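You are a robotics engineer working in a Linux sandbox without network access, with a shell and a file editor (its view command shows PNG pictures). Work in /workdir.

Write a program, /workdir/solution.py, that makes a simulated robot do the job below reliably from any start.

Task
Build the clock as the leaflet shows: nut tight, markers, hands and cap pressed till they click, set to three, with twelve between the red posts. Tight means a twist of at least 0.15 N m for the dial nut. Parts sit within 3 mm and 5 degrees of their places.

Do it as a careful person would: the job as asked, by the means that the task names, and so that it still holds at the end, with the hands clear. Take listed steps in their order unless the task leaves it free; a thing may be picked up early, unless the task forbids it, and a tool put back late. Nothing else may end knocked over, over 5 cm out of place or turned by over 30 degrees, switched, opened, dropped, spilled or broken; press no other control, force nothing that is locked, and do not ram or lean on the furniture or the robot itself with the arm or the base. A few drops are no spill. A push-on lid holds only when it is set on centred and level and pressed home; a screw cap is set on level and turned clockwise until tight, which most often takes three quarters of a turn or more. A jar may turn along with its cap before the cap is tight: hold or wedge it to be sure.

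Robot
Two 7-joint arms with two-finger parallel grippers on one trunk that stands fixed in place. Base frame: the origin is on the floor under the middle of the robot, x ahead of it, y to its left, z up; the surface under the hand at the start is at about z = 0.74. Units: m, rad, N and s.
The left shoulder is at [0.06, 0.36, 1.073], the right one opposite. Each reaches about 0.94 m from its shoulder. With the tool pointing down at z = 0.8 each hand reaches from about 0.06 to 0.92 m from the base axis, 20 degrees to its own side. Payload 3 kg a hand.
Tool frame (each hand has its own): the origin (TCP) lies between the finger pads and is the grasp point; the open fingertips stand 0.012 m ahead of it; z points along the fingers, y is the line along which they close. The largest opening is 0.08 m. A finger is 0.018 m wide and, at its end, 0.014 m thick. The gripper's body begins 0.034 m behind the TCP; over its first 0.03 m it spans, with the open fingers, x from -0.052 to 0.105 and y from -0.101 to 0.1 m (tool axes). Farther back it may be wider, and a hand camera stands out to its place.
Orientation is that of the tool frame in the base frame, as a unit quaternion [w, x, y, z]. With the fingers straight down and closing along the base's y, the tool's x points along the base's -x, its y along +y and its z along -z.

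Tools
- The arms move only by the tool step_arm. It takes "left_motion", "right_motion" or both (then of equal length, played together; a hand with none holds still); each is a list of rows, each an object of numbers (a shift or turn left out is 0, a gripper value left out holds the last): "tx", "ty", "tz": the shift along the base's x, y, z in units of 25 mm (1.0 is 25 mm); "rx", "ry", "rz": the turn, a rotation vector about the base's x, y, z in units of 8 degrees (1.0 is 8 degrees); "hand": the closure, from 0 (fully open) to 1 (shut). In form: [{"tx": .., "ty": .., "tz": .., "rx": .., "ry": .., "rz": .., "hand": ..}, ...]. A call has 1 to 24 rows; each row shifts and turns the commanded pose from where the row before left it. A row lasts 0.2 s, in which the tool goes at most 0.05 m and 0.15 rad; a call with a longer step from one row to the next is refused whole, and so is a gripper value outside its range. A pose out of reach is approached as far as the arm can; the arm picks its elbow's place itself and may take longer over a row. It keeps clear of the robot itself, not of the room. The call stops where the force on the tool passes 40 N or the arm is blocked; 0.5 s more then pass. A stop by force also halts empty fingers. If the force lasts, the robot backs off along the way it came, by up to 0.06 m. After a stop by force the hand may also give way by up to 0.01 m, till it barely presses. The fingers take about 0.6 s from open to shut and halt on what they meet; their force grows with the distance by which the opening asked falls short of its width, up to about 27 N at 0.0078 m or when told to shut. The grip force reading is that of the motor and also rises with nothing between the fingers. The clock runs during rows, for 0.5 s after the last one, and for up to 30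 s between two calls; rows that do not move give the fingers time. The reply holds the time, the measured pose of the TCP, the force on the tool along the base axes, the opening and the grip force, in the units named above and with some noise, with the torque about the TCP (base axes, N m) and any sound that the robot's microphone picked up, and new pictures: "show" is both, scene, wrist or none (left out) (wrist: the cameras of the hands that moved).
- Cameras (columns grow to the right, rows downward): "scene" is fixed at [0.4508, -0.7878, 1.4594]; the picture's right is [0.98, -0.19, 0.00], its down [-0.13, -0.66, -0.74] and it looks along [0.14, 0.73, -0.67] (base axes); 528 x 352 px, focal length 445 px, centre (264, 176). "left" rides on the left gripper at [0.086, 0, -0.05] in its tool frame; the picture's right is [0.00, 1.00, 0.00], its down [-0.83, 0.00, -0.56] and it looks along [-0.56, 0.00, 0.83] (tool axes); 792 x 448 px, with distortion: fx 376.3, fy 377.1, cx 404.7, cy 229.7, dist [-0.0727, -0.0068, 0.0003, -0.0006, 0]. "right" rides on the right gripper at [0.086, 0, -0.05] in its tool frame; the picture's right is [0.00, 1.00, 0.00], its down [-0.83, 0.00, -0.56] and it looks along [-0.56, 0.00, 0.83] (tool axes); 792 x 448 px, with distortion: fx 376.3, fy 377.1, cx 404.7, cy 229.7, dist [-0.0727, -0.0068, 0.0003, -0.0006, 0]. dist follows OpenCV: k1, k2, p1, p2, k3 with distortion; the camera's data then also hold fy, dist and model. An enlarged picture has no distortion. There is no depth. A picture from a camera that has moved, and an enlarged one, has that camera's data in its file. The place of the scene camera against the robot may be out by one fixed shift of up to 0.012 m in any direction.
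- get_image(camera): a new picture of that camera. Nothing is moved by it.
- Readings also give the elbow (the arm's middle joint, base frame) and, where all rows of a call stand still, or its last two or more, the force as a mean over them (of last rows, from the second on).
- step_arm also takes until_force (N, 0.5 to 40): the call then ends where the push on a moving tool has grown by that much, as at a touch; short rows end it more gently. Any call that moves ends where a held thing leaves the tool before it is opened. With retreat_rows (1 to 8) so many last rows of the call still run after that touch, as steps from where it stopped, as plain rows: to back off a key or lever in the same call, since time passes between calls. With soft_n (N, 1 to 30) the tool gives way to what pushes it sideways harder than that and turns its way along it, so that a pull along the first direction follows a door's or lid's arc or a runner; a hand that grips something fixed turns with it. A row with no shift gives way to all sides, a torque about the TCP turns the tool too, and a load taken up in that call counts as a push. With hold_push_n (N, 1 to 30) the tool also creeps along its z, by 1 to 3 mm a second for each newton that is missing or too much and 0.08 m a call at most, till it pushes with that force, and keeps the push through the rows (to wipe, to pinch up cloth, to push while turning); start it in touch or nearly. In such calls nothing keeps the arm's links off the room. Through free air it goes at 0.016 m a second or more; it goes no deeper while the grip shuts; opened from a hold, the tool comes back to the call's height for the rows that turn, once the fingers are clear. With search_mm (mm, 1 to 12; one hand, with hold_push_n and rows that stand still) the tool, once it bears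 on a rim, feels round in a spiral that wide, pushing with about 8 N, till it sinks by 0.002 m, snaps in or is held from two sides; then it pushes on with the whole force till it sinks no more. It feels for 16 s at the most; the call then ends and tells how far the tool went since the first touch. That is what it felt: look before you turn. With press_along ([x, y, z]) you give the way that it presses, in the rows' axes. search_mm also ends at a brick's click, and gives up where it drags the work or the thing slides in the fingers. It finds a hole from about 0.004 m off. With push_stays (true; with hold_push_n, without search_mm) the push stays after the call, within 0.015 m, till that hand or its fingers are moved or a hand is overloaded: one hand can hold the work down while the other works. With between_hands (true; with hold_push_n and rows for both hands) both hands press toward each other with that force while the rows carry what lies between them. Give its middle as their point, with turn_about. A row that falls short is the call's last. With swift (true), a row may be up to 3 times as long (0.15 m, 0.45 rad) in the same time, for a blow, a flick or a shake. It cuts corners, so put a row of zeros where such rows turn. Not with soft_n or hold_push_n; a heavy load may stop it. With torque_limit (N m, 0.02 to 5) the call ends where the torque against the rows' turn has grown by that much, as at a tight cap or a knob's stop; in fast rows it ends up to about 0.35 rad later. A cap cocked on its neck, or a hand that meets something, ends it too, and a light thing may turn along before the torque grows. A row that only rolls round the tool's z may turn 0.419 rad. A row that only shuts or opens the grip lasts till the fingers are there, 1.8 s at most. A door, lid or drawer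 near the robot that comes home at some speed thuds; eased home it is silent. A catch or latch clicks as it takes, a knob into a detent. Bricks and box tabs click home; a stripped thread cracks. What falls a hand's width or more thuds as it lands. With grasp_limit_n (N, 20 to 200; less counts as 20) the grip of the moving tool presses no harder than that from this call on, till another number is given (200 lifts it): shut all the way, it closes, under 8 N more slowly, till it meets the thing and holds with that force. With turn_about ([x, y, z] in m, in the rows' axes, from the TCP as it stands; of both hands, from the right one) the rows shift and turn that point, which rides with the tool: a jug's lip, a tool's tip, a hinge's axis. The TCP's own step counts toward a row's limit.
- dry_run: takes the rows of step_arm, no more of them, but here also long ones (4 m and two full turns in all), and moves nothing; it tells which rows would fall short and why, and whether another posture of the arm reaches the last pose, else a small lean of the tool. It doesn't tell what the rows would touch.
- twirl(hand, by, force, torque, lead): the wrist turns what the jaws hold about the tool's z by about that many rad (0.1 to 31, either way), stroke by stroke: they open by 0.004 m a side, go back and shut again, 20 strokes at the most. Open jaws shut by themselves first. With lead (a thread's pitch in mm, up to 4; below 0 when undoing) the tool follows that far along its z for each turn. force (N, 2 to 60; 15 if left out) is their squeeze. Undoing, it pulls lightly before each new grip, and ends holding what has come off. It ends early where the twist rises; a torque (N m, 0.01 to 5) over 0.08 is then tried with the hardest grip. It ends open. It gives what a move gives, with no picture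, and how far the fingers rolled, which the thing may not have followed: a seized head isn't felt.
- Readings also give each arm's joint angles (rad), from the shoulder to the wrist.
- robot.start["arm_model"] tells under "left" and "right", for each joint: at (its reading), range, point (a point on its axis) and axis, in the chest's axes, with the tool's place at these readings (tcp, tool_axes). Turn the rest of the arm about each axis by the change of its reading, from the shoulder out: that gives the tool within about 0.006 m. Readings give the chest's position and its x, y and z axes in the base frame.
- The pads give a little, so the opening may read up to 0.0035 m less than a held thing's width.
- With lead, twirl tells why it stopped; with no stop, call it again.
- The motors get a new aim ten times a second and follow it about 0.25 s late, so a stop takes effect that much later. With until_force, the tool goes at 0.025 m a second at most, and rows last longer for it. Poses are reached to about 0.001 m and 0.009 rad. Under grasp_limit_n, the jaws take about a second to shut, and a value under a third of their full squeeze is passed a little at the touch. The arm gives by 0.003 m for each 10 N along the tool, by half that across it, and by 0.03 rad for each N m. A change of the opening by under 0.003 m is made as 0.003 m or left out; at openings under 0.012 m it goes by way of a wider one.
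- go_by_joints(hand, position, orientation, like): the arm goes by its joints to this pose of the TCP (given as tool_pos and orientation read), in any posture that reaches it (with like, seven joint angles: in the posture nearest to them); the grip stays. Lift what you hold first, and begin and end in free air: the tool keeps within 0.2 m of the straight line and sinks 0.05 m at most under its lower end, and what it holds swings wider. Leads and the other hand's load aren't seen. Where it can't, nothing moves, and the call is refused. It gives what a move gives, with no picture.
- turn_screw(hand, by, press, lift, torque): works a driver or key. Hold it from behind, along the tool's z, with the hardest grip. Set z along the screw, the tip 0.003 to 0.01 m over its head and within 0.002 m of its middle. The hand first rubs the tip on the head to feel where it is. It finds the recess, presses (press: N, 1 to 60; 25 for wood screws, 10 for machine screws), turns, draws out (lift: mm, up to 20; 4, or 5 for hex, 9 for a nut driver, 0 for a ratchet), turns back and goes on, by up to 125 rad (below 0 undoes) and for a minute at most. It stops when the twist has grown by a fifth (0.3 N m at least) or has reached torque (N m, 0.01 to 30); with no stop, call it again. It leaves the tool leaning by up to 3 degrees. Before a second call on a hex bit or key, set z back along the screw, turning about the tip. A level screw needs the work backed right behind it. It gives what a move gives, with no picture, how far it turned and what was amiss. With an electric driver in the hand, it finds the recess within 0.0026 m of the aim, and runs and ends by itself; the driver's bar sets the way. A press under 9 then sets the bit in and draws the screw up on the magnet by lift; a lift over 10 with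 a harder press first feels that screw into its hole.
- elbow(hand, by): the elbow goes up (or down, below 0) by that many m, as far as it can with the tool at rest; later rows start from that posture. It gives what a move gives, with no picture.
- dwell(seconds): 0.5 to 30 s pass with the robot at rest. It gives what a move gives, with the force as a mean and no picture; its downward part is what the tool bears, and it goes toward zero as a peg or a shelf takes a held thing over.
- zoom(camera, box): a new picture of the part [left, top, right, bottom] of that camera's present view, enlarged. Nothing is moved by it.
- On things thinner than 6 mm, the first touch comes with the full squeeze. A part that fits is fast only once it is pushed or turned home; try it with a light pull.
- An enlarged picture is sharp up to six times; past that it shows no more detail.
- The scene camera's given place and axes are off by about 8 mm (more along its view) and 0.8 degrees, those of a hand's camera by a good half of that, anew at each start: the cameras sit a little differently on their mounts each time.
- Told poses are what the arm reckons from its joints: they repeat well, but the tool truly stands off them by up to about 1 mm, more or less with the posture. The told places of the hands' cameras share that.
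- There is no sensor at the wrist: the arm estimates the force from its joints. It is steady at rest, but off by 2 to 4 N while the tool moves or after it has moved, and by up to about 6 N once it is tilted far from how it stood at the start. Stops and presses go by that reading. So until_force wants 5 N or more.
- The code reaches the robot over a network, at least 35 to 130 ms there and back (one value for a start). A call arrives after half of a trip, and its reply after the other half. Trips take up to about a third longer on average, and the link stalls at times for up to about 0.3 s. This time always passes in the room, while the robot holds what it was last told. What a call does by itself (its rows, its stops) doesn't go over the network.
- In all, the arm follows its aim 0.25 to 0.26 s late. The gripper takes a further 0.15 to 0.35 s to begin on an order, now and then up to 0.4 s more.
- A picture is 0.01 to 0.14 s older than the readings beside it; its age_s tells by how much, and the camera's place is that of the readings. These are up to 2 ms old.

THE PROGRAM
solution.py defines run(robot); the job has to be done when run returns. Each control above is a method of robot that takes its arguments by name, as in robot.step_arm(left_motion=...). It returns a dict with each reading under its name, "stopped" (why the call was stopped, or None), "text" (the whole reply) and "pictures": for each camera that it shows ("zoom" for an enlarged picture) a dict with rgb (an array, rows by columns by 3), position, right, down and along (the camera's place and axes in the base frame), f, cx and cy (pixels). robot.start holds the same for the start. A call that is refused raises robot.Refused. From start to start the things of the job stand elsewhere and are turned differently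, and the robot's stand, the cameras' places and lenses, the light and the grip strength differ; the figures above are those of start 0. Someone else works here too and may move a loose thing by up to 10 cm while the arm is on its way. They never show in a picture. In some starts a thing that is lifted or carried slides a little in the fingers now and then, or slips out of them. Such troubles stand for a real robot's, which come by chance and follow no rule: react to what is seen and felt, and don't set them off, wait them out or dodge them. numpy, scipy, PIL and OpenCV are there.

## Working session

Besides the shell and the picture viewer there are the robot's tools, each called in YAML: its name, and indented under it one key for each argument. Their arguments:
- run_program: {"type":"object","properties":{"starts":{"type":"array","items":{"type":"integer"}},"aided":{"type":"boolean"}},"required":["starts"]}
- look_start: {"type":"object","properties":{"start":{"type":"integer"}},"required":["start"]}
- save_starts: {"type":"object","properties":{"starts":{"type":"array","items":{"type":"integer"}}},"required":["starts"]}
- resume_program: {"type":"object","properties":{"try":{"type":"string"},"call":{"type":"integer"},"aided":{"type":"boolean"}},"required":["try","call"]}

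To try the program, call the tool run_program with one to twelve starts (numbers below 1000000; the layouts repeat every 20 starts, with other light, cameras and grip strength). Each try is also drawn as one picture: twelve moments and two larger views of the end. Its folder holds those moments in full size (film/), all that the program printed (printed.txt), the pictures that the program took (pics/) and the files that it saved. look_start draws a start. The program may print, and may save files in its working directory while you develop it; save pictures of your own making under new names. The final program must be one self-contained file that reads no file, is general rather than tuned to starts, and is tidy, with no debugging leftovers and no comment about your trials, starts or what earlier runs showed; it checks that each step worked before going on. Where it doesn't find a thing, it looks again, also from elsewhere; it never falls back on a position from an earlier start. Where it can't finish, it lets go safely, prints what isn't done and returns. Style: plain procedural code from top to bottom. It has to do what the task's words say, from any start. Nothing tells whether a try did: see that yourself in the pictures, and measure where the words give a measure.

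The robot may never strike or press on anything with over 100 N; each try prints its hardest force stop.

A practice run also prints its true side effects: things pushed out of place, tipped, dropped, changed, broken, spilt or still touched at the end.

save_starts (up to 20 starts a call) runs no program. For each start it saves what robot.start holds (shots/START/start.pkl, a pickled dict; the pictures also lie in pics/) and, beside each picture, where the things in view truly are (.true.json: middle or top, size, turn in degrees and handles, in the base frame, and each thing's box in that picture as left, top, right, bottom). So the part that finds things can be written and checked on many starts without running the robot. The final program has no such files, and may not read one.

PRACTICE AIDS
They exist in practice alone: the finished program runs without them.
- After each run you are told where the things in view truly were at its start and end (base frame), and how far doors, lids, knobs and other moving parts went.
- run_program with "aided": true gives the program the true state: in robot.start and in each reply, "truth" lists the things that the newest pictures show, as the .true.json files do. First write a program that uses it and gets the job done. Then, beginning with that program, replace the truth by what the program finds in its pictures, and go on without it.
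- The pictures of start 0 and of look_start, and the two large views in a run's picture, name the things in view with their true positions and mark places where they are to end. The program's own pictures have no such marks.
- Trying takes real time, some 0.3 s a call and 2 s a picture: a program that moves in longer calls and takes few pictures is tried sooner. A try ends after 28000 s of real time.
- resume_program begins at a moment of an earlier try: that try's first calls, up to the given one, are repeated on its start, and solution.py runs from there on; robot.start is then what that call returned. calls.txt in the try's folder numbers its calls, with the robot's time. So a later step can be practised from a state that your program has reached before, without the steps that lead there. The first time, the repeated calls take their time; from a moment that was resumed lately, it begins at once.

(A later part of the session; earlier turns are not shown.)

```bash
cd /workdir; cat dev/p3_find.py dev/p4_handle.py
```

```text
# ---------------------------------------------------------------- finding things

def middle_of(part, pose):
    return place(pose, -part.height / 2 * UP)


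def turned(pose, angles):
    return [pose @ upright((0, 0, 0), angle) for angle in angles]


def tinted(tint, shades):
    """Which of these shades, given as the logarithms of red, green and blue, have this tint."""
    red, yellow = shades[..., 0] - shades[..., 1], shades[..., 1] - shades[..., 2]
    if tint == "red":
        return (red > 0.5) & (yellow < 0.35)
    if tint == "gold":
        return (yellow > 0.5) & (red < 0.55)
    return (np.abs(red) < 0.17) & (np.abs(yellow - 0.03) < 0.2)


def shades_at(view, points):
    pixels = project(view, points)
    return lookup(view.shade, pixels)[lookup(view.clear, pixels) > 0]


def tint_fits(view, name, pose):
    """Whether a good share of a part has its tint; the rest may glare or mirror what is near."""
    part = PARTS[name]
    radii = part.bore + np.array([0.3, 0.55, 0.8]) * (part.radius - part.bore)
    body = np.vstack([ring(radius, -share * part.height, 16) for radius in radii for share in (0.1, 0.5)])
    shades = shades_at(view, place(pose, body[:, :3]))
    around = shades_at(view, middle_of(part, pose) + ring(part.radius + 9 * MM, 0)[:, :3])
    if len(shades) < 10 or len(around) < 5:
        return False
    fitting, lighter = tinted(part.tint, shades), shades.mean(1) - np.percentile(around.mean(1), 80)
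    on_dark_case = name == "rubber washer" and apart(pose[:3, 3], W.movement[:3, 3]) < CASE_HALF
    if part.tint == "dark" and not on_dark_case:
        fitting &= lighter < -0.15
    if name == "large marker":
        fitting |= lighter > 0.15
    return fitting.mean() > 0.2


def find_patches(view, name, z):
    """The places at the height z where a picture has a patch of a part's tint and size, best first."""
    part = PARTS[name]
    points, shade, clear = plan_view(view, z, MM)
    shade = cv2.GaussianBlur(shade, (0, 0), 1)
    size = part.radius / MM
    alike = tinted(part.tint, shade) & (clear > 0)
    if part.tint == "dark":
        alike &= cv2.morphologyEx(shade.mean(2), cv2.MORPH_BLACKHAT, np.ones((4 * int(size) + 1,) * 2, np.uint8)) > 0.25
    alike = np.float32(alike)
    scores = cv2.GaussianBlur(alike, (0, 0), 0.6 * size) - cv2.GaussianBlur(alike, (0, 0), 1.5 * size)
    return peaks(points, scores, 0.28, 2 * int(size) + 1)


def flipped(part, pose):
    return pose @ frame(-part.height * UP, turn([np.pi, 0, 0]))


def resting_poses(part, middle):
    """The ways in which a part may lie with its middle at this point."""
    pose, pivot = frame(middle + part.height / 2 * UP), -part.height / 2 * UP
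    leans = (15, 30, 45, 60, 75, 90, 105) if part.height > 5 * MM else (12, 24, 36)
    return [pose, flipped(part, pose)] + [tipped(pose, lean * DEG * axis, pivot) for lean in leans
                                          for axis in heading(np.arange(0, 360, 15) * DEG)]


def aim_blade(views, part, pose, span=180):
    """Turns a hand about its hub, by up to so many degrees, to where the pictures show its blade. Also returns how well."""
    return search(views, partial(blade_outline, part), turned(pose, np.arange(-span, span + 1) * DEG), 0, 0.6 * MM)


def looks_like(views, name, pose):
    """Whether the part at a pose has this kind's tint and, if it is one of the clock's hands, not the other one's blade."""
    if name in HOURS and name != max(HOURS, key=lambda kind: aim_blade(views, PARTS[kind], pose)[1]):
        return False
    return any(tint_fits(view, name, pose) for view in views)


def spot_stray(view, part, rough):
    """Looks in one picture for a part in any attitude near a point. Returns its middle and how well it shows."""
    outline = partial(round_outline, without_blade(part))
    middle = middle_of(part, search([view], outline, resting_poses(part, rough)[::3], 10 * MM, MM)[0])
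    pose, score = search([view], outline, resting_poses(part, middle), 1.5 * MM, 0.5 * MM)
    return middle_of(part, pose), score


def evidence(views, outline, pose):
    """How many of an outline's points the pictures bear out, less a toll for each; unlike a share, it favours more detail."""
    return sum((likeness([view], outline, pose) - 0.3) * len(traced(view, outline, pose)[0]) for view in views)


def fit_stray(views, part, rough):
    """A part in any attitude near a point, from two pictures. Returns its pose and how well it shows."""
    outline, tries, fits = partial(fallen_outline, part), [], []
    middle = spot_stray(views[0], part, rough)[0]
    axes = [5 * unit(middle - views[0].camera[:3, 3]), 0.3 * views[0].camera[:3, 0]]
    for pose in resting_poses(part, middle):
        pose = search(views[:1], outline, [pose], 4 * MM, 0.5 * MM)[0]
        tries.append(search(views, outline, [pose], 4 * MM, 0.25 * MM, axes)[0])
    leaning_tries = sorted(tries, key=lambda pose: -evidence(views, outline, pose))[:8]
    for pose, lean in [(tries[0], 0.0), *((pose, 6 * DEG) for pose in leaning_tries)]:
        for reach in (MM, 0.6 * MM):
            pose = fit(views, outline, pose, doubts(MM, MM, lean=lean, axes=pose[:3, :3]), reach)[0]
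        fits += [pose, flipped(part, pose)]
    if len(part.blade):
        outline = partial(round_outline, part)
        fits = [aim_blade(views, part, pose)[0] for pose in fits]
        fits = [fit(views, outline, pose, doubts(MM, MM, 3 * DEG, 3 * DEG, axes=pose[:3, :3]), 0.6 * MM)[0] for pose in fits]
    best = max(fits, key=lambda pose: evidence(views, outline, pose) * (1.1 if abs(wrap(lean_of(pose), np.pi / 2)) < 4 * DEG else 1))
    return best, likeness(views, partial(round_outline, part), best)


def find_parts(view, name, z=None, least=0.55):
    """The poses of all upright parts of this kind that a picture shows, best first."""
    part, found = PARTS[name], []
    outline = partial(round_outline, part)
    z = W.table + part.top if z is None else z
    for centre in circles(view, z, part.radius - 0.4 * part.bevel)[:60]:
        pose = upright(centre)
        if not tint_fits(view, name, pose):
            continue
        if len(part.blade):
            pose = aim_blade([view], part, pose)[0]
        pose = search([view], outline, [pose], 2 * MM, 0.5 * MM)[0]
        doubt = part_doubts(part, MM, 0) + doubts(ray=along_ray(view, centre, W.mount_doubt[view.hand]))
        pose = fit([view], outline, pose, doubt)[0]
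        score = likeness([view], outline, pose)
        new = all(apart(pose[:3, 3], known[:3, 3]) > part.radius for _, known in found)
        if score > least and new and looks_like([view], name, pose):
            found.append((score, pose))
    W.scores = sorted([round(s, 2) for s, _ in found])[::-1]
    return [pose for _, pose in sorted(found, key=lambda item: -item[0])]


def find_panel(view, z):
    """The panel by its circle of holes, or None."""
    points, shade, clear = plan_view(view, z, MM)
    light = shade[..., 2]
    depth = cv2.morphologyEx(light, cv2.MORPH_BLACKHAT, np.ones((13, 13), np.uint8)) * clear
    holes = peaks(points, cv2.GaussianBlur(depth, (0, 0), 1.5), 0.5, 13)[:200]
    best, best_seen = None, 0.5
    for centre in holes:
        spokes = (holes - centre)[np.abs(np.linalg.norm(holes - centre, axis=1) - HOLE_CIRCLE) < 5 * MM]
        votes = np.exp(12j * bearing(spokes.T)).sum()
        if abs(votes) > 5:
            poses = turned(upright(centre, np.angle(votes) / 12), np.array([-30, 0, 30]) * DEG)
            pose = search([view], panel_outline, poses, 3 * MM, 1.5 * MM)[0]
            pose, seen = fit([view], panel_outline, pose, doubts(5 * MM, 10 * MM, 3 * DEG), 4 * MM)
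            if seen > best_seen:
                best, best_seen = pose, seen
    return best


def find_cradle(view):
    """The cradle by its red posts, with x toward the side between them, or None."""
    points, shade, clear = plan_view(view, W.table + 45 * MM, MM)
    red = np.float32((shade[..., 0] - shade[..., 1] > 0.6) & (shade[..., 1] - shade[..., 2] < 0.25)) * clear
    posts = peaks(points, cv2.GaussianBlur(red, (0, 0), 9), 0.45, 41)[:6]
    spacing, best, best_seen = POST[0] + POST[1], None, 0.45
    for a in posts:
        for b in posts:
            if abs(apart(a, b) - spacing) < 20 * MM:
                yaw = bearing(b - a) - np.pi / 2
                centre = np.r_[((a + b - spacing * heading(yaw)) / 2)[:2], W.table]
                poses = turned(upright(centre, yaw), np.arange(-5, 6) * DEG)
                pose = search([view], cradle_outline, poses, 14 * MM, MM)[0]
                pose, seen = fit([view], cradle_outline, pose, doubts(2 * MM, 2 * MM, 2 * DEG), 1.5 * MM)
                if seen > best_seen:
                    best, best_seen = pose, seen
    return best


def leaning(pose, angles, count=12):
    """A pose and the same one tipped by each angle to all sides, about the middle of the movement's case."""
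    middle = frame((0, 0, CASE_HEIGHT / 2))
    return [pose] + [pose @ middle @ frame(rotation=turn(angle * axis)) @ inverse(middle)
                     for angle in angles for axis in heading(np.arange(count) * 2 * np.pi / count)]


def find_movements(view):
    """Places where a dark case with a brass shaft over it may stand, best first."""
    points, shade, clear = plan_view(view, W.table + 20 * MM, MM)
    light = shade.mean(2)
    bright = cv2.dilate(cv2.GaussianBlur(light, (0, 0), 5), np.ones((91, 91), np.uint8))
    dark = np.float32((light < bright - 0.55) & (np.abs(shade[..., 0] - shade[..., 2]) < 0.22)) * clear
    scores = cv2.GaussianBlur(dark, (0, 0), 14) - cv2.GaussianBlur(dark, (0, 0), 45)
    found = []
    for centre in peaks(points, scores, 0.22, 51)[:5]:
        poses = turned(upright(np.r_[centre[:2], W.table + BOARD]), np.arange(0, 90, 5) * DEG)
        pose, score = search([view], case_outline, poses, 12 * MM, 2 * MM)
        if score > 0.3:
            found.append((score, pose))
    return [pose for _, pose in sorted(found, key=lambda item: -item[0])]


def fit_movement(views, rough):
    """The movement, level or tipped, with x toward its hanger, and the share of its outline that was seen."""
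    best, best_seen = rough, 0.0
    for lift in (-8 * MM, -2 * MM, 4 * MM):
        poses = leaning(frame(lift * UP) @ rough, np.arange(6, 32, 6) * DEG, 16)
        pose = search(views, case_outline, poses, 12 * MM, 2 * MM)[0]
        pose = search(views, case_outline, turned(pose, np.arange(0, 90, 3) * DEG), 4 * MM, 2 * MM)[0]
        pose = fit(views, case_outline, pose, doubts(3 * MM, 3 * MM, 5 * DEG, 5 * DEG), 5 * MM)[0]
        pose = search(views, movement_outline, turned(pose, np.arange(4) * np.pi / 2), 0, MM)[0]
        pose, seen = fit(views, movement_outline, pose, doubts(2 * MM, 2 * MM, 3 * DEG, 3 * DEG), 1.5 * MM)
        if seen > best_seen:
            best, best_seen = pose, seen
    return best, best_seen


# ---------------------------------------------------------------- calibrating the hand cameras

def solve_mount(views, outlines, marks, size_known):
    """The camera's true place on the hand, from upright round marks seen at several turns of the wrist.
    Returns the marks' true places and how closely the pictures agree."""
    def group(eye):
        return np.vstack([carried(frame(mark), outline(eye - mark)) for outline, mark in zip(outlines, marks)])

    def moved(x):
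        return marks + np.c_[x[7:].reshape(-1, 2), np.full(len(marks), x[6])]

    def misses(x):
        for view in views:
            view.camera = view.tool @ W.mount[hand] @ nudge(x)
        places = moved(x)
        off = [(project(view, places[index]) - pixel) / pixels_per_metre(view, places[index])
               for view, index, pixel in sightings]
        rise, growth = places[0, 2] - height, np.sqrt(places.var(0).sum()) - size
        known = [rise, 10 * growth] if size_known else [5 * rise]
        return np.r_[np.ravel(off), 1e-3 * x, known] / MM

    hand, size, height, spread = views[0].hand, np.sqrt(marks.var(0).sum()), marks[0, 2], np.inf
    for span in (24 * MM, 2 * MM):
        sightings = []
        for view in views:
            shift = search([view], group, [frame()], span, span / 12)[0][:3, 3]
            for index, (outline, mark) in enumerate(zip(outlines, marks)):
                pose = search([view], outline, [frame(mark + shift)], 2 * MM + span / 8, 0.5 * MM)[0]
                pose, seen = fit([view], outline, pose, doubts(2 * MM, ray=along_ray(view, mark, span / 2)))
                if seen > 0.6:
                    sightings.append((view, index, project(view, pose[:3, 3])))
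        if len(sightings) < 0.6 * len(views) * len(marks):
            return marks, np.inf
        x = least_squares(misses, np.zeros(7 + 2 * len(marks)), loss="soft_l1", f_scale=0.3, x_scale=MM).x
        spread = np.percentile(np.abs(misses(x)[:2 * len(sightings)]), 85) * MM
        marks = moved(x)
        W.mount[hand] = W.mount[hand] @ nudge(x)
    return marks, spread


# ---------------------------------------------------------------- getting about and looking around

CARRY = 140 * MM  # the height above the table at which the tool travels
PARKING = {"left": (0.5, 0.35, 1.2), "right": (0.36, -0.44, 1.05)}
LOOKOUTS = {"left": ((0.53, 0.17, 1.02, 22), (0.42, 0.17, 1.02, 22), (0.6, 0.2, 1.02, 15), (0.48, -0.04, 1.04, 22)),
            "right": ((0.51, -0.3, 1.08, 22), (0.42, -0.33, 1.02, 22), (0.6, -0.35, 1.02, 15), (0.48, -0.1, 1.04, 22))}
CALIBRATION_VIEWS = ((-70, 12, 0.22), (0, -8, 0.27), (0, 18, 0.2), (80, 25, 0.2), (160, 12, 0.22))  # yaw, pitch, range


def other(hand):
    return HANDS[hand == "left"]


def is_unsafe(hand, pose):
    """Whether the left elbow, which may have a wall beside it, would swing outward at this tool pose."""
    return hand == "left" and cramped(hand, pose) > 5 * MM


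def rise(hand):
    """Straight up to the travelling height."""
    for _ in range(2):
        short = W.table + CARRY - W.aim[hand][2]
        if short > 3 * MM:
            lift(hand, short, 0.2)


def swing(hand, goal):
    """Turns the tool on the spot by the last joint alone, and sets the elbow upright over the arm."""
    joints, angle = reading(hand, "joint angles"), azimuth(hand, goal)
    like = [-SIDE[hand] * angle, joints[1], 0.0, joints[3], 0.0, joints[5], SIDE[hand] * (goal[3] - angle)]
    x, y, z, w = Rotation.from_matrix(tool_frame(goal)[:3, :3]).as_quat().tolist()
    try:
        reply = note(W.robot.go_by_joints(hand=hand, position=goal[:3].tolist(), orientation=[w, x, y, z],
                                          like=[float(joint) for joint in like]))
    except W.robot.Refused:
        print("   swing refused", hand, goal, joints)
        move(hand, goal)
        return
    W.aim[hand] = goal.copy()
    if reply["stopped"]:
        W.aim[hand] = pose_now(hand)
        raise Trouble(f"a turn was stopped: {reply['stopped']}")


def cross(hand, goal):
    """A move high above the table. Big turns by rows would swing the elbow out, so they are left to the wrist."""
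    unturned = goal.copy()
    unturned[3] = W.aim[hand][3] + azimuth(hand, goal) - azimuth(hand, W.aim[hand])
    small = abs(goal[3] - unturned[3]) < 50 * DEG
    if small or np.abs(unturned - W.aim[hand]).max() > 2 * MM:
        move(hand, goal if small else unturned)
    if abs(reading(hand, "joint angles")[2]) > 0.3:
        high = raised(goal, max(0.0, W.table + 0.22 - goal[2]))
        move(hand, raised(W.aim[hand], high[2] - goal[2]))
        swing(hand, high)
        move(hand, goal)
    elif not small:
        swing(hand, goal)


def park(hand):
    """Takes a hand out of the way. A wrist near its stops is turned back first, or the elbow would swing out on the way."""
    goal = pose_at(PARKING[hand])
    if np.abs(W.aim[hand] - goal).max() > 0.02:
        rise(hand)
        neutral = np.r_[W.aim[hand][:3], azimuth(hand, W.aim[hand]), W.aim[hand][4:]]
        if abs(neutral[3] - W.aim[hand][3]) > 120 * DEG:
            swing(hand, neutral)
        cross(hand, goal)


def travel(hand, goal):
    """Up, across and down to a tool pose, with the other hand out of the way."""
    if is_unsafe(hand, goal):
        raise Trouble("the left elbow has no room for this move")
    park(other(hand))
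    if apart(goal, W.aim[hand]) > 15 * MM or np.abs(goal[3:] - W.aim[hand][3:]).max() > 10 * DEG:
        rise(hand)
        cross(hand, raised(goal, max(0.0, W.table + CARRY - goal[2])))
        if goal[2] > W.table + CARRY - MM:
            return
    move(hand, goal)


def lookout(hand, index):
    *position, pitch = LOOKOUTS[hand][index]
    return pose_at(position, 0.0, pitch * DEG)


def look_around(hand):
    """Yields wide pictures of the table: the latest ones first, then new ones from place after place."""
    yield from sorted(W.views[::-1], key=lambda view: view.hand != hand)[:4]
    for looker in (hand, other(hand)):
        for index in range(len(LOOKOUTS[looker])):
            travel(looker, lookout(looker, index))
            W.views.append(wide_view(looker))
            yield W.views[-1]


def calibration_marks(view):
    """The panel's holes for the right camera, the markers in their rack for the left one."""
    if view.hand == "right":
        panel = find_panel(view, W.table + PANEL_ON_BLOCK)
        if panel is None:
            return [], []
        panel[:3, 3] = on_level(view, project(view, panel[:3, 3]), W.table + PANEL_ON_BLOCK)
        outlines = [partial(hole_outline, hole_kind(hour)) for hour in range(12)]
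        return outlines, place(panel, hole_places())
    markers = [(name, pose) for name in ("small marker", "large marker") for pose in find_parts(view, name)]
    middle = np.median([pose[:3, 3] for _, pose in markers] or [np.zeros(3)], 0)
    markers = [(name, pose) for name, pose in markers if apart(pose[:3, 3], middle) < 0.13]
    if len(markers) < 6:
        return [], []
    pixels = project(view, [pose[:3, 3] for _, pose in markers])
    return ([partial(round_outline, PARTS[name]) for name, _ in markers],
            on_level(view, pixels, W.table + PARTS["small marker"].top))


def calibrate(hand):
    """Finds how a camera really sits on its hand, by looking at the same marks from all round."""
    for index in (0, 1, 0, 2, 3):
        W.mount[hand] = W.told_mount[hand]
        travel(hand, lookout(hand, index))
        overview = wide_view(hand)
        outlines, marks = calibration_marks(overview)
        if not outlines:
            continue
        views = []
        for yaw, pitch, distance in CALIBRATION_VIEWS:
            yaw = yaw if hand == "right" else -yaw - 20
            poses = [viewpoint(hand, np.mean(marks, 0), distance, yaw * DEG, (pitch + more) * DEG)
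                     for more in sorted(range(-24, 25, 3), key=abs)]
            travel(hand, min(poses, key=partial(cramped, hand, margin=25 * MM)))
            views.append(close_view(hand, marks, 25 * MM))
        marks, spread = solve_mount(views, outlines, marks, size_known=hand == "right")
        if spread < 0.5 * MM:
            W.mount_doubt[hand] = 1.5 * MM
            overview.camera = overview.tool @ W.mount[hand]
            W.views.append(overview)
            if hand == "right":
                W.table = marks[0, 2] - PANEL_ON_BLOCK
            return
    raise Trouble(f"the {hand} camera could not be calibrated")


# ---------------------------------------------------------------- gripping and feeling

def touch_down(hand, z, force=6.0, step=1.0 * MM):
    """Lowers the tool slowly to the height z. Returns whether it touched something on the way."""
    goal = raised(W.aim[hand], z - W.aim[hand][2])
    return play(lines({hand: goal}, step / 0.2), until_force=force) is not None


def grip(hand, width):
    """Shuts the jaws. Returns whether they stand as on a thing of this width."""
    set_jaws(hand, 0)
    return width - 4.5 * MM < opening(hand) < width + 1.5 * MM


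def hold(hand, name, pose):
    """Notes that the jaws have gripped a thing that stands at this pose. Rubber gives, and the movement's shaft has thinner steps."""
    least = {"rubber washer": 15 * MM, "movement": LEAST_OPENING}.get(name, opening(hand) - 2.5 * MM)
    W.held = SimpleNamespace(hand=hand, name=name, pose=inverse(tool_now(hand)) @ pose, least=least, spoiled=False)


def let_go():
    hand, W.held = W.held.hand, None
    set_jaws(hand, opening(hand) + 10 * MM)
    lift(hand, 30 * MM)


def push(hand, force, seconds=1.6, **options):
    """Presses straight down with this force."""
    rows = {hand + "_motion": [row()] * round(seconds / 0.2)}
    note(W.robot.step_arm(**rows, hold_push_n=force, press_along=[0, 0, -1], **options))
    W.aim[hand] = pose_now(hand)


def clearance(pose, floor):
    """How far the hand's body and camera stay from the clock and from a level floor at this tool pose."""
    points = place(tool_frame(pose), HAND_POINTS)
    local = place(inverse(W.cradle), points)
    level = np.abs(local[:, :2]).max(1)
    return min(points[:, 2].min() - floor, *(np.maximum(level - half, local[:, 2] - top).min() for half, top in CLOCK_STEPS))


def yaw_choices(hand, position, yaws):
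    """The given yaws and their full turns that the wrist can take at this place, nearest to neutral first."""
    choices = [wrap(yaw) + turns * 2 * np.pi for yaw in yaws for turns in (-1, 0, 1)]
    return sorted((yaw for yaw in choices if spare_roll(hand, pose_at(position, yaw)) > 8 * DEG), key=abs)
```

```bash
cd /workdir; cat dev/p7_panel.py dev/p5_movement.py; cat dev/hook.py
```

```text
# ---------------------------------------------------------------- the panel
# It is too wide for one pair of jaws and too low to be pinched by its faces, so it is carried between the
# shut left fingers and the two open right fingers, which lean so that their tips reach under its edges.

def square(pose):
    """The same square thing with its x axis toward the side that faces most nearly forward."""
    yaw = bearing(pose[:, 0])
    return pose @ upright((0, 0, 0), wrap(yaw, np.pi / 2) - yaw)


def measure_panel(hand, rough):
    travel(hand, viewpoint(hand, rough[:3, 3], 0.24, 0.0, 15 * DEG))
    view = close_view(hand, place(rough, hole_places()), 35 * MM)
    pose = search([view], panel_outline, turned(rough, np.arange(-8, 9) * DEG), 16 * MM, MM)[0]
    pose = fit([view], panel_outline, pose, doubts(4 * MM, 8 * MM, 3 * DEG, 4 * DEG), 4 * MM)[0]
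    pose, seen = fit([view], panel_outline, pose, doubts(2 * MM, MM, 2 * DEG, 0.5 * DEG))
    print("   panel", pose[:3, 3] * 1000, turn_vector(pose[:3, :3]) / DEG, round(seen, 2))
    return pose if seen > 0.6 else None


def locate_panel():
    for view in look_around("right"):
        rough = find_panel(view, W.table + PANEL_ON_BLOCK)
        panel = None if rough is None else measure_panel("right", rough)
        if panel is not None:
            return square(panel)
    raise Trouble("the panel was not found")


def panel_grips(panel):
    """For each hand, the tool pose at which its fingers just touch the panel's lower edge."""
    grips = {}
    for hand, x in (("left", -38 * MM), ("right", -12 * MM)):
        edge = place(panel, [x, SIDE[hand] * PANEL_HALF, -PANEL_THICKNESS])
        if hand == "left":
            pose = pose_at(edge, azimuth(hand, edge) - 170 * DEG, 22 * DEG)
            touch = [8.5 * MM, 12 * MM, 9 * MM]
        else:
            pose = pose_at(edge, bearing(panel[:, 0]) + 90 * DEG, -10 * DEG)
            touch = [-9 * MM, 0, 7 * MM]
        pose[:3] -= tool_frame(pose)[:3, :3] @ touch
        grips[hand] = pose
    return grips


def push_panel(panel, distance):
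    """Slides the panel on its block toward the left arm, with the right fingers astride its far corner. Returns its new pose."""
    hand, way = "right", unit(panel[:3, :3] @ np.array([-1, 1, 0]))
    corner = place(panel, [PANEL_HALF, -PANEL_HALF, -0.8 * PANEL_THICKNESS])
    touch = pose_at(corner + (FULL_OPENING / 2 - 9 * MM) * way + FINGERTIP * UP, bearing(-way))
    set_jaws(hand, FULL_OPENING)
    travel(hand, shifted(touch, 14 * MM * UP - 8 * MM * way))
    if not touch_down(hand, touch[2], 8, 2 * MM):
        play(lines({hand: shifted(touch, distance * way)}, 0.02), until_force=12)
        move(hand, shifted(W.aim[hand], -4 * MM * way), 0.02)
    lift(hand, 40 * MM)
    moved = measure_panel(hand, frame(distance * way) @ panel)
    return locate_panel() if moved is None else square(moved)


def press_panel(panel):
    """Presses on the panel with the right fingertips to both sides of the shaft."""
    hand, pose = "right", pose_at(panel[:3, 3] + FINGERTIP * UP)
    set_jaws(hand, 40 * MM)
    travel(hand, raised(pose, 8 * MM))
    touch_down(hand, pose[2] - 12 * MM, 8)
    push(hand, 10)
    lift(hand, 50 * MM)


def panel_in_hands(guess):
    """The pose of the panel between the hands, as the left camera sees it."""
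    view = close_view("left", place(guess, hole_places()), 20 * MM)
    pose = search([view], panel_outline, turned(guess, np.arange(-4, 5) * DEG), 8 * MM, 0.5 * MM)[0]
    pose, seen = fit([view], panel_outline, pose, doubts(2 * MM, 3 * MM, 2 * DEG, 1.5 * DEG), 1.5 * MM)
    print("   carried", pose[:3, 3] * 1000, (pose - guess)[:3, 3] * 1000, turn_vector(pose[:3, :3]) / DEG, round(seen, 2))
    if seen < 0.4:
        raise Trouble("the panel is not between the hands")
    return pose


def carry(panel, goal, speed):
    """Moves both hands as one, so that the panel goes from one pose to another. Returns where it then is."""
    change = np.r_[goal[:3, 3] - panel[:3, 3], turn_vector(goal[:3, :3] @ panel[:3, :3].T)]
    steps = int(np.ceil(max(1, (np.linalg.norm(change[:3]) + 0.15 * np.linalg.norm(change[3:])) / (0.2 * speed))))
    moves = [frame(panel[:3, 3] + share * change[:3], turn(share * change[3:]) @ panel[:3, :3]) @ inverse(panel)
             for share in np.arange(1, steps + 1) / steps]
    stopped = play({hand: [tool_pose(step @ tool_frame(W.aim[hand]), W.aim[hand][3]) for step in moves] for hand in HANDS})
    if stopped:
        raise Trouble(f"carrying the panel was stopped: {stopped}")
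    return panel_in_hands(goal)


def across():
    """The level direction from the left hand to the right one."""
    return unit(np.r_[(W.aim["right"] - W.aim["left"])[:2], 0])


def close_hands(by, speed):
    play(lines({hand: shifted(W.aim[hand], SIDE[hand] * by * across()) for hand in HANDS}, speed))


def clasp_panel(panel):
    """Brings a hand to either side of the panel and presses them together."""
    grips, gap = panel_grips(panel), 7 * MM
    print("   spare", [(round(spare_reach(h, grips[h]), 3), round(spare_roll(h, grips[h]) / DEG)) for h in HANDS])
    inward = unit(np.r_[(grips["right"] - grips["left"])[:2], 0])
    wide = {hand: shifted(grips[hand], -SIDE[hand] * gap * inward) for hand in HANDS}
    set_jaws("left", 0)
    set_jaws("right", FULL_OPENING)
    travel("right", raised(wide["right"], 0.1))
    cross("left", shifted(wide["left"], [-0.08, 0.12, 0.1]))
    move("left", raised(wide["left"], 0.1))
    move_hands({hand: raised(wide[hand], 20 * MM) for hand in HANDS}, 0.1)
    if apart(panel_in_hands(panel)[:3, 3], panel[:3, 3]) > 5 * MM or any(touch_down(hand, wide[hand][2], 8, 2 * MM) for hand in HANDS):
        raise Trouble("the hands do not come down beside the panel")
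    rest()
    free = {hand: reading(hand, "contact_force") for hand in HANDS}
    close_hands(gap, 0.02)
    for _ in range(16):
        rest()
        squeeze = [-SIDE[hand] * (reading(hand, "contact_force") - free[hand]) @ inward for hand in HANDS]
        if np.mean(squeeze) > 15:
            print("   squeeze", np.array(squeeze), _)
            return
        close_hands(0.8 * MM, 0.02)
    raise Trouble("the hands do not close on the panel")


def cradle_stayed(panel):
    """Whether the left camera, past the carried panel, sees the cradle where it was."""
    view = close_view("left", place(W.cradle, [(x, y, SEAT) for x in (-0.1, 0.1) for y in (-0.1, 0.1)]), 10 * MM)
    hide(view, place(panel, [(x, y, z) for x in (-0.093, 0.093) for y in (-0.093, 0.093) for z in (0, -PANEL_THICKNESS)]))
    cradle, cradle_score = search([view], cradle_outline, [W.cradle], 8 * MM, MM)
    movement, movement_score = search([view], movement_outline, [W.movement], 8 * MM, MM)
    print("   stayed", (cradle - W.cradle)[:3, 3] * 1000, round(cradle_score, 2), (movement - W.movement)[:3, 3] * 1000, round(movement_score, 2))
    return any(score > 0.25 and apart(pose[:3, 3], former[:3, 3]) < 3.5 * MM
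               for score, pose, former in ((cradle_score, cradle, W.cradle), (movement_score, movement, W.movement)))


def carry_panel(panel):
    """Lifts the clasped panel over the shaft and lowers it down the bush, trying a little to each side if it bears on it.
    If the cradle has been moved meanwhile, the panel goes back onto its block."""
    def over(height, aside=np.zeros(3)):
        return upright(shaft_point(height + PANEL_THICKNESS) + aside, bearing(square(W.cradle)[:, 0]))

    home, high, bush = panel_in_hands(panel), over(SHAFT[-1][1] + 15 * MM), SHAFT[0][1]
    lifted = frame((high[2, 3] - home[2, 3]) * UP) @ home
    panel = carry(home, lifted, 0.03)
    panel = carry(panel, frame(0.17 * unit((lifted - high)[:3, 3])) @ high, 0.06)
    if not cradle_stayed(panel):
        carry(carry(panel, lifted, 0.06), frame(-2 * MM * UP) @ home, 0.02)
        raise Trouble("the cradle is not where it was")
    panel = carry(panel, high, 0.06)
    panel = carry(panel, over(SHAFT[-1][1] + 3 * MM), 0.015)
    for aside in [np.zeros(3), *(0.8 * MM * heading(np.arange(6) * np.pi / 3))]:
        panel = carry(panel, over(bush + 2 * MM, aside), 0.015)
        panel = carry(panel, over(bush - 3 * MM, aside), 0.015)
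        if panel[2, 3] < over(bush - 1.5 * MM)[2, 3]:
            panel = carry(panel, over(27 * MM), 0.015)
            carry(panel, over(22 * MM), 0.015)
            return


def seat_panel():
    views = []
    for yaw in (-45, 45):
        travel("left", viewpoint("left", shaft_point(40 * MM), 0.17, yaw * DEG, 0.0))
        views.append(close_view("left", shaft_point(40 * MM), 30 * MM))
    measure_shaft(views, partial(shaft_outline, above=27 * MM))
    panel = locate_panel()
    if apart(panel[:3, 3], W.movement[:3, 3]) > 12 * MM:
        for _ in range(2):
            distance = min(16 * MM - spare_reach("left", panel_grips(panel)["left"]), 48 * MM - W.pushed)
            if distance > 6 * MM:
                moved = push_panel(panel, distance)
                W.pushed, panel = W.pushed + apart(moved[:3, 3], panel[:3, 3]), moved
        try:
            W.two = True
            clasp_panel(panel)
            carry_panel(panel)
        finally:
            close_hands(-10 * MM, 0.01)
            W.aim = {hand: pose_now(hand) for hand in HANDS}
            move_hands({hand: raised(W.aim[hand], max(0.0, W.table + 0.17 - W.aim[hand][2])) for hand in HANDS}, 0.1)
            W.two = False
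        W.views.clear()
        panel = measure_panel("right", W.panel)
    for _ in range(4):
        if panel is None:
            break
        if abs(panel[2, 3] - W.panel[2, 3]) < 1.5 * MM and lean_of(panel) < 1.2 * DEG and apart(panel[:3, 3], W.cradle[:3, 3]) < 3 * MM:
            W.panel_seated = True
            return
        press_panel(panel)
        panel = measure_panel("right", W.panel)
    raise Trouble("the panel does not lie in the cradle")


# ---------------------------------------------------------------- the movement

def cradle_guesses(hand):
    if W.cradle is not None:
        yield W.cradle
    for view in look_around(hand):
        rough = find_cradle(view)
        if rough is not None:
            yield rough


def measure_cradle(hand):
    """Takes a close look at the cradle, and looks around for it if it is not where it was. What it bears moves with it."""
    for rough in cradle_guesses(hand):
        travel(hand, viewpoint(hand, rough[:3, 3] + 30 * MM * UP, 0.27, 0.0, 15 * DEG))
        view = close_view(hand, place(rough, [(x, y, SEAT) for x in (-0.1, 0.1) for y in (-0.1, 0.1)]), 20 * MM)
        start = upright(np.r_[rough[:2, 3], W.table], bearing(rough[:, 0]))
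        pose = search([view], cradle_outline, turned(start, np.arange(-4, 5) * DEG), 8 * MM, MM)[0]
        pose, seen = fit([view], cradle_outline, pose, doubts(2 * MM, 0.3 * MM, 2 * DEG), 1.5 * MM)
        print("   cradle", pose[:3, 3] * 1000, round(bearing(pose[:, 0]) / DEG, 1), round(seen, 2))
        if seen > 0.5:
            W.cradle = pose
            W.movement = pose @ frame(POCKET_FLOOR * UP)
            W.panel = pose @ frame((SEAT + PANEL_THICKNESS) * UP)
            return
    raise Trouble("the cradle was not found")


def measure_movement(hand, rough):
    """The movement's pose from two sides, or None."""
    views = []
    for yaw in (-45, 45):
        poses = [viewpoint(hand, rough[:3, 3] + 20 * MM * UP, 0.2, yaw * DEG, pitch * DEG) for pitch in (5, 12, 19, 26)]
        travel(hand, min(poses, key=partial(cramped, hand)))
        views.append(close_view(hand, rough[:3, 3] + 20 * MM * UP, 60 * MM))
    pose, seen = fit_movement(views, rough)
    print("   movement", pose[:3, 3] * 1000, turn_vector(pose[:3, :3]) / DEG, round(seen, 2))
    return pose if seen > 0.65 else None


def take_movement(hand, pose):
    """Grips the movement by its bush; the jaws close along its lean, which sets it upright."""
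    lean, yaw = lean_of(pose), bearing(pose[:, 0])
    yaws = bearing(pose[:, 2]) + np.array([-90, 90]) * DEG if lean > 4 * DEG else np.arange(0, 360, 15) * DEG
    change, tips = bearing(W.cradle[:, 0]) - yaw, CASE_HEIGHT + 6 * MM + 18 * MM * np.tan(lean)
    position = place(pose, [0, 0, tips + 4 * MM]) + (FINGERTIP - 4 * MM) * UP
    options = [(max(abs(first), abs(second)) + 5 * abs(pitch) + cramped(hand, pose_at(position, first, pitch)) / MM, first, pitch)
               for first in yaw_choices(hand, position, yaws) for pitch in np.array([0, 6, -6, 12, -12, 18]) * DEG
               for second in yaw_choices(hand, W.cradle[:3, 3], [first + change])]
    if not options:
        raise Trouble("the wrist cannot turn the movement to the notch")
    goal = pose_at(position, *min(options)[1:])
    set_jaws(hand, 26 * MM)
    travel(hand, raised(goal, 45 * MM))
    view = close_view(hand, pose[:3, 3] + 20 * MM * UP, 50 * MM)
    seen = fit([view], movement_outline, pose, doubts(2 * MM), 2 * MM)[1]
    if seen < 0.55 or touch_down(hand, goal[2], step=3 * MM) or pose_now(hand)[2] > goal[2] + 3 * MM or not grip(hand, 2 * SHAFT[0][0]):
        raise Trouble("the movement could not be gripped")
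    hold(hand, "movement", upright(goal[:3] - (tips + FINGERTIP) * UP, yaw))
    move(hand, raised(goal, 30 * MM), 0.05)
    rise(hand)


def measure_held_movement():
    """Measures again how the movement sits in the jaws. Their opening tells whether it has slid to a thinner step of its shaft."""
    hand = W.held.hand
    passed = max([CASE_HEIGHT] + [top for radius, top in SHAFT if opening(hand) < 2 * radius - 2.5 * MM])
    held = W.held.pose = frame([0, 0, max(0.0, passed + 4 * MM + FINGERTIP - W.held.pose[2, 3])]) @ W.held.pose
    view = close_view(hand, place(tool_now(hand) @ held, [0, 0, 20 * MM]), 50 * MM)
    poses = turned(view.tool @ held, np.arange(-12, 13, 3) * DEG)
    pose = search([view], movement_outline, poses, 10 * MM, MM, view.tool[:3, [0, 2]].T)[0]
    pose, seen = fit([view], movement_outline, pose, doubts(2 * MM, 3 * MM, 5 * DEG, 4 * DEG), 2 * MM)
    change = inverse(view.tool @ held) @ pose
    print("   held movement", change[:3, 3] * 1000, turn_vector(change[:3, :3]) / DEG, round(seen, 2))
    if seen > 0.5:
        W.held.pose = inverse(view.tool) @ pose


def tool_for(goal):
    """The tool pose that brings the held thing to this pose."""
    hand = W.held.hand
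    pose = tool_pose(goal @ inverse(W.held.pose), 0.0)
    choices = yaw_choices(hand, pose[:3], [pose[3]])
    pose[3] = min(choices, key=lambda yaw: abs(yaw - W.aim[hand][3])) if choices else pose[3]
    return pose


def locate_movement(hand):
    for view in look_around(hand):
        for rough in find_movements(view):
            pose = measure_movement(hand, rough)
            if pose is not None:
                return pose
    raise Trouble("the movement was not found")


def in_pocket(pose):
    off = inverse(W.movement) @ pose
    return np.linalg.norm(off[:3, 3]) < 2.5 * MM and np.linalg.norm(turn_vector(off[:3, :3])) < 4 * DEG


def lower_movement():
    """Lays the held movement into the cradle's pocket, with its hanger in the notch on the red side."""
    hand = W.held.hand
    measure_held_movement()
    travel(hand, raised(tool_for(W.movement), 40 * MM))
    view = close_view(hand, place(W.cradle, [(x, y, SEAT) for x in (-0.1, 0.1) for y in (-0.1, 0.1)]), 20 * MM)
    corners = [(x, y, z) for x in (-32 * MM, 50 * MM) for y in (-32 * MM, 32 * MM) for z in (0, CASE_HEIGHT)]
    hide(view, place(view.tool @ W.held.pose, corners))
    pose = search([view], cradle_outline, [W.cradle], 4 * MM, MM)[0]
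    pose, seen = fit([view], cradle_outline, pose, doubts(MM, yaw=DEG), 1.5 * MM, 0.25)
    print("   cradle again", (pose - W.cradle)[:3, 3] * 1000, round(seen, 2))
    if seen < 0.55 or apart(pose[:3, 3], W.cradle[:3, 3]) > 2 * MM:
        raise Trouble("the cradle is not where it was")
    measure_held_movement()
    goal = tool_for(W.movement)
    move(hand, raised(goal, 9 * MM), 0.1)
    touch_down(hand, goal[2] - 4 * MM)
    print("   movement down", (pose_now(hand) - goal)[:3] * 1000)
    let_go()


def seat_movement():
    hand = "right"
    if W.cradle is None:
        measure_cradle(hand)
    pose = locate_movement(hand) if W.held is None else None
    for _ in range(3):
        if W.held is None:
            if in_pocket(pose):
                W.lost = None
                return
            take_movement(hand, pose)
        lower_movement()
        pose = measure_movement(hand, W.movement)
        if pose is None:
            raise Trouble("the movement is not in the cradle")
    raise Trouble("the movement does not sit in its pocket")


# ================= DEV HOOK =================
import pickle as _pk, os as _os, time as _time, traceback as _tb, builtins as _bi, re as _re
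_log = open('log.txt', 'w')
np.set_printoptions(suppress=True, precision=2, linewidth=200)
def print(*a):
    _bi.print(*a, file=_log, flush=True)
    if str(a[0]).startswith('TROUBLE'): _bi.print(str(a[0])[8:110])
class _Rob:
    def __init__(s, r): s.r = r; s.n = 0; s.ey = 0; s.h = 'left'; s.start = r.start; s.Refused = r.Refused
    def __getattr__(s, name):
        f = getattr(s.r, name)
        def g(**k):
            s.n += 1
            rep = f(**k)
            if 'truth' in rep: s.truth = rep['truth']
            if name != 'zoom':
                h = k.get('hand') or ('left' if 'left_motion' in k else 'right' if 'right_motion' in k else getattr(s, 'h', 'left')); s.h = h
                opts = {a: b for a, b in k.items() if not a.endswith('_motion')}
                s.ey = max(s.ey, rep['left_elbow'][1]); opts = {a: b for a, b in opts.items() if a not in ('hand', 'position', 'orientation', 'like', 'grasp_limit_n')}
                if name == 'go_by_joints': opts = np.array(rep[h + '_joint angles'])
                rows = k.get(h + '_motion', [])
                extra = _re.sub(r'stops so far: \d+, the hardest at \d+ N', '', ' '.join(l for l in rep['text'].split('\n') if not _re.match(r'(left_|right_|time|chest|\w+ joints allow)', l)))
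                hs = HANDS if 'left_motion' in k and 'right_motion' in k or name == 'dwell' and getattr(W, 'two', 0) else [h]
                if name != 'dwell' or VERBOSE: print(f"  #{s.n} t{rep['time']:.0f} {name} {len(rows)}{rows[0] if len(rows)==1 and 'hand' in rows[0] else ''} {opts if len(opts) else ''}", *[f"{h[0]} {np.array(rep[h+'_tool_pos'])*1000} F{np.round(rep[h+'_contact_force'],0)} w{rep[h+'_grip_width']*1000:.1f}" + (f" EY{rep['left_elbow'][1]:.2f} {np.array(rep['left_joint angles'])}" if h == 'left' and rep['left_elbow'][1] > 0.395 else '') for h in hs], extra[:400])
            return rep
        return g
_fit, _cv, _wv, _pics = fit, close_view, wide_view, []
def _flush():
    while _pics:
        n, v = _pics.pop(0)
        im = np.clip(np.exp(v.shade) - 16, 0, 255).astype('u1')[..., ::-1].copy()
        im[v.clear == 0] = im[v.clear == 0] * 0.75 + 20
        for k, (o, p, seen) in enumerate(list(v.marks.values())[-14:]):
            if getattr(o, 'func', None) is held_outline: o = partial(round_outline, *o.args)
            for q in traced(v, o, p)[1]:
                if np.abs(q).max() < 5000: cv2.circle(im, (int(q[0] * 16), int(q[1] * 16)), 20, (255, 255, 0) if seen > .6 else (0, 0, 255), -1, cv2.LINE_AA, 4)
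            if k < 4: cv2.putText(im, f'{seen:.2f}', (5, 60 + 25 * k), 0, .8, (0, 255, 255), 2)
        cv2.putText(im, f'#{n}', (5, 28), 0, 1, (0, 255, 0), 2)
        cv2.imwrite(f'v{n:04d}.jpg', im)
        if KEEP:
            u = SimpleNamespace(**vars(v)); u.rgb = cv2.imencode('.png', np.clip(np.exp(v.shade) - 15.5, 0, 255).astype('u1'))[1]; u.clear = cv2.imencode('.png', v.clear)[1]
            u.fields = {}; u.marks = {k: m[1:] for k, m in v.marks.items()}; del u.shade; _pk.dump(u, open(f'v{n:04d}.pkl', 'wb'))
def fit(views, outline, pose, doubt, reach=MM, in_view=0.5):
    p, seen = _fit(views, outline, pose, doubt, reach, in_view)
    for v in views:
        if hasattr(v, 'marks'): v.marks[(getattr(getattr(outline, 'func', outline), '__name__', '').replace('case', 'movement'), *np.round(p[:2, 3] * 40))] = (outline, p, seen)
    return p, seen
def _keep(v):
    if len(_pics) > 6: keep = _pics[-5:]; del _pics[-5:]; _flush(); _pics.extend(keep)
    v.marks = {}; _pics.append((W.robot.n, v)); return v
def close_view(*a, **k): return _keep(_cv(*a, **k))
def wide_view(*a, **k): return _keep(_wv(*a, **k))
def _save(i):
    d = {k: v for k, v in vars(W).items() if k != 'robot'}
    d['examined'] = None
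    d['views'] = [SimpleNamespace(**{**vars(v), 'fields': {}, 'marks': {}, 'shade': v.shade.astype('f2')}) for v in W.views[-6:]]
    _pk.dump((W.robot.n, d), open(f'ck{i}.pkl', 'wb'))
def run(robot):
    rob = _Rob(robot); first = 0; t0 = _time.time()
    if RESUME:
        first = RESUME[1]; rob.n, d = _pk.load(open(f'/workdir/runs/{RESUME[0]}/ck{first}.pkl', 'rb')); vars(W).update(d); W.robot = rob; W.examined = None; W.failed_grips = []; W.pushed = getattr(W, 'pushed', 0.0)
        for v in W.views: v.shade = v.shade.astype('f4')
    else:
        begin(rob)
    try:
        for i, (name, step) in list(enumerate(STEPS))[first:LAST]:
            if not W.settled: rest()
            _save(i); print(f'== step {i} {name} call {rob.n} real {_time.time()-t0:.0f} elbow y {rob.ey:.2f}'); rob.ey = 0
            if not persist(name, step): _bi.print('GAVE UP', name); break
        if LAST is None: stand_back()
        rest(); _save(i + 1); print(f'== step {i+1} end call {rob.n}')
    except Exception:
        print(_tb.format_exc()[-900:]); _bi.print('FAILED')
    _flush()
```

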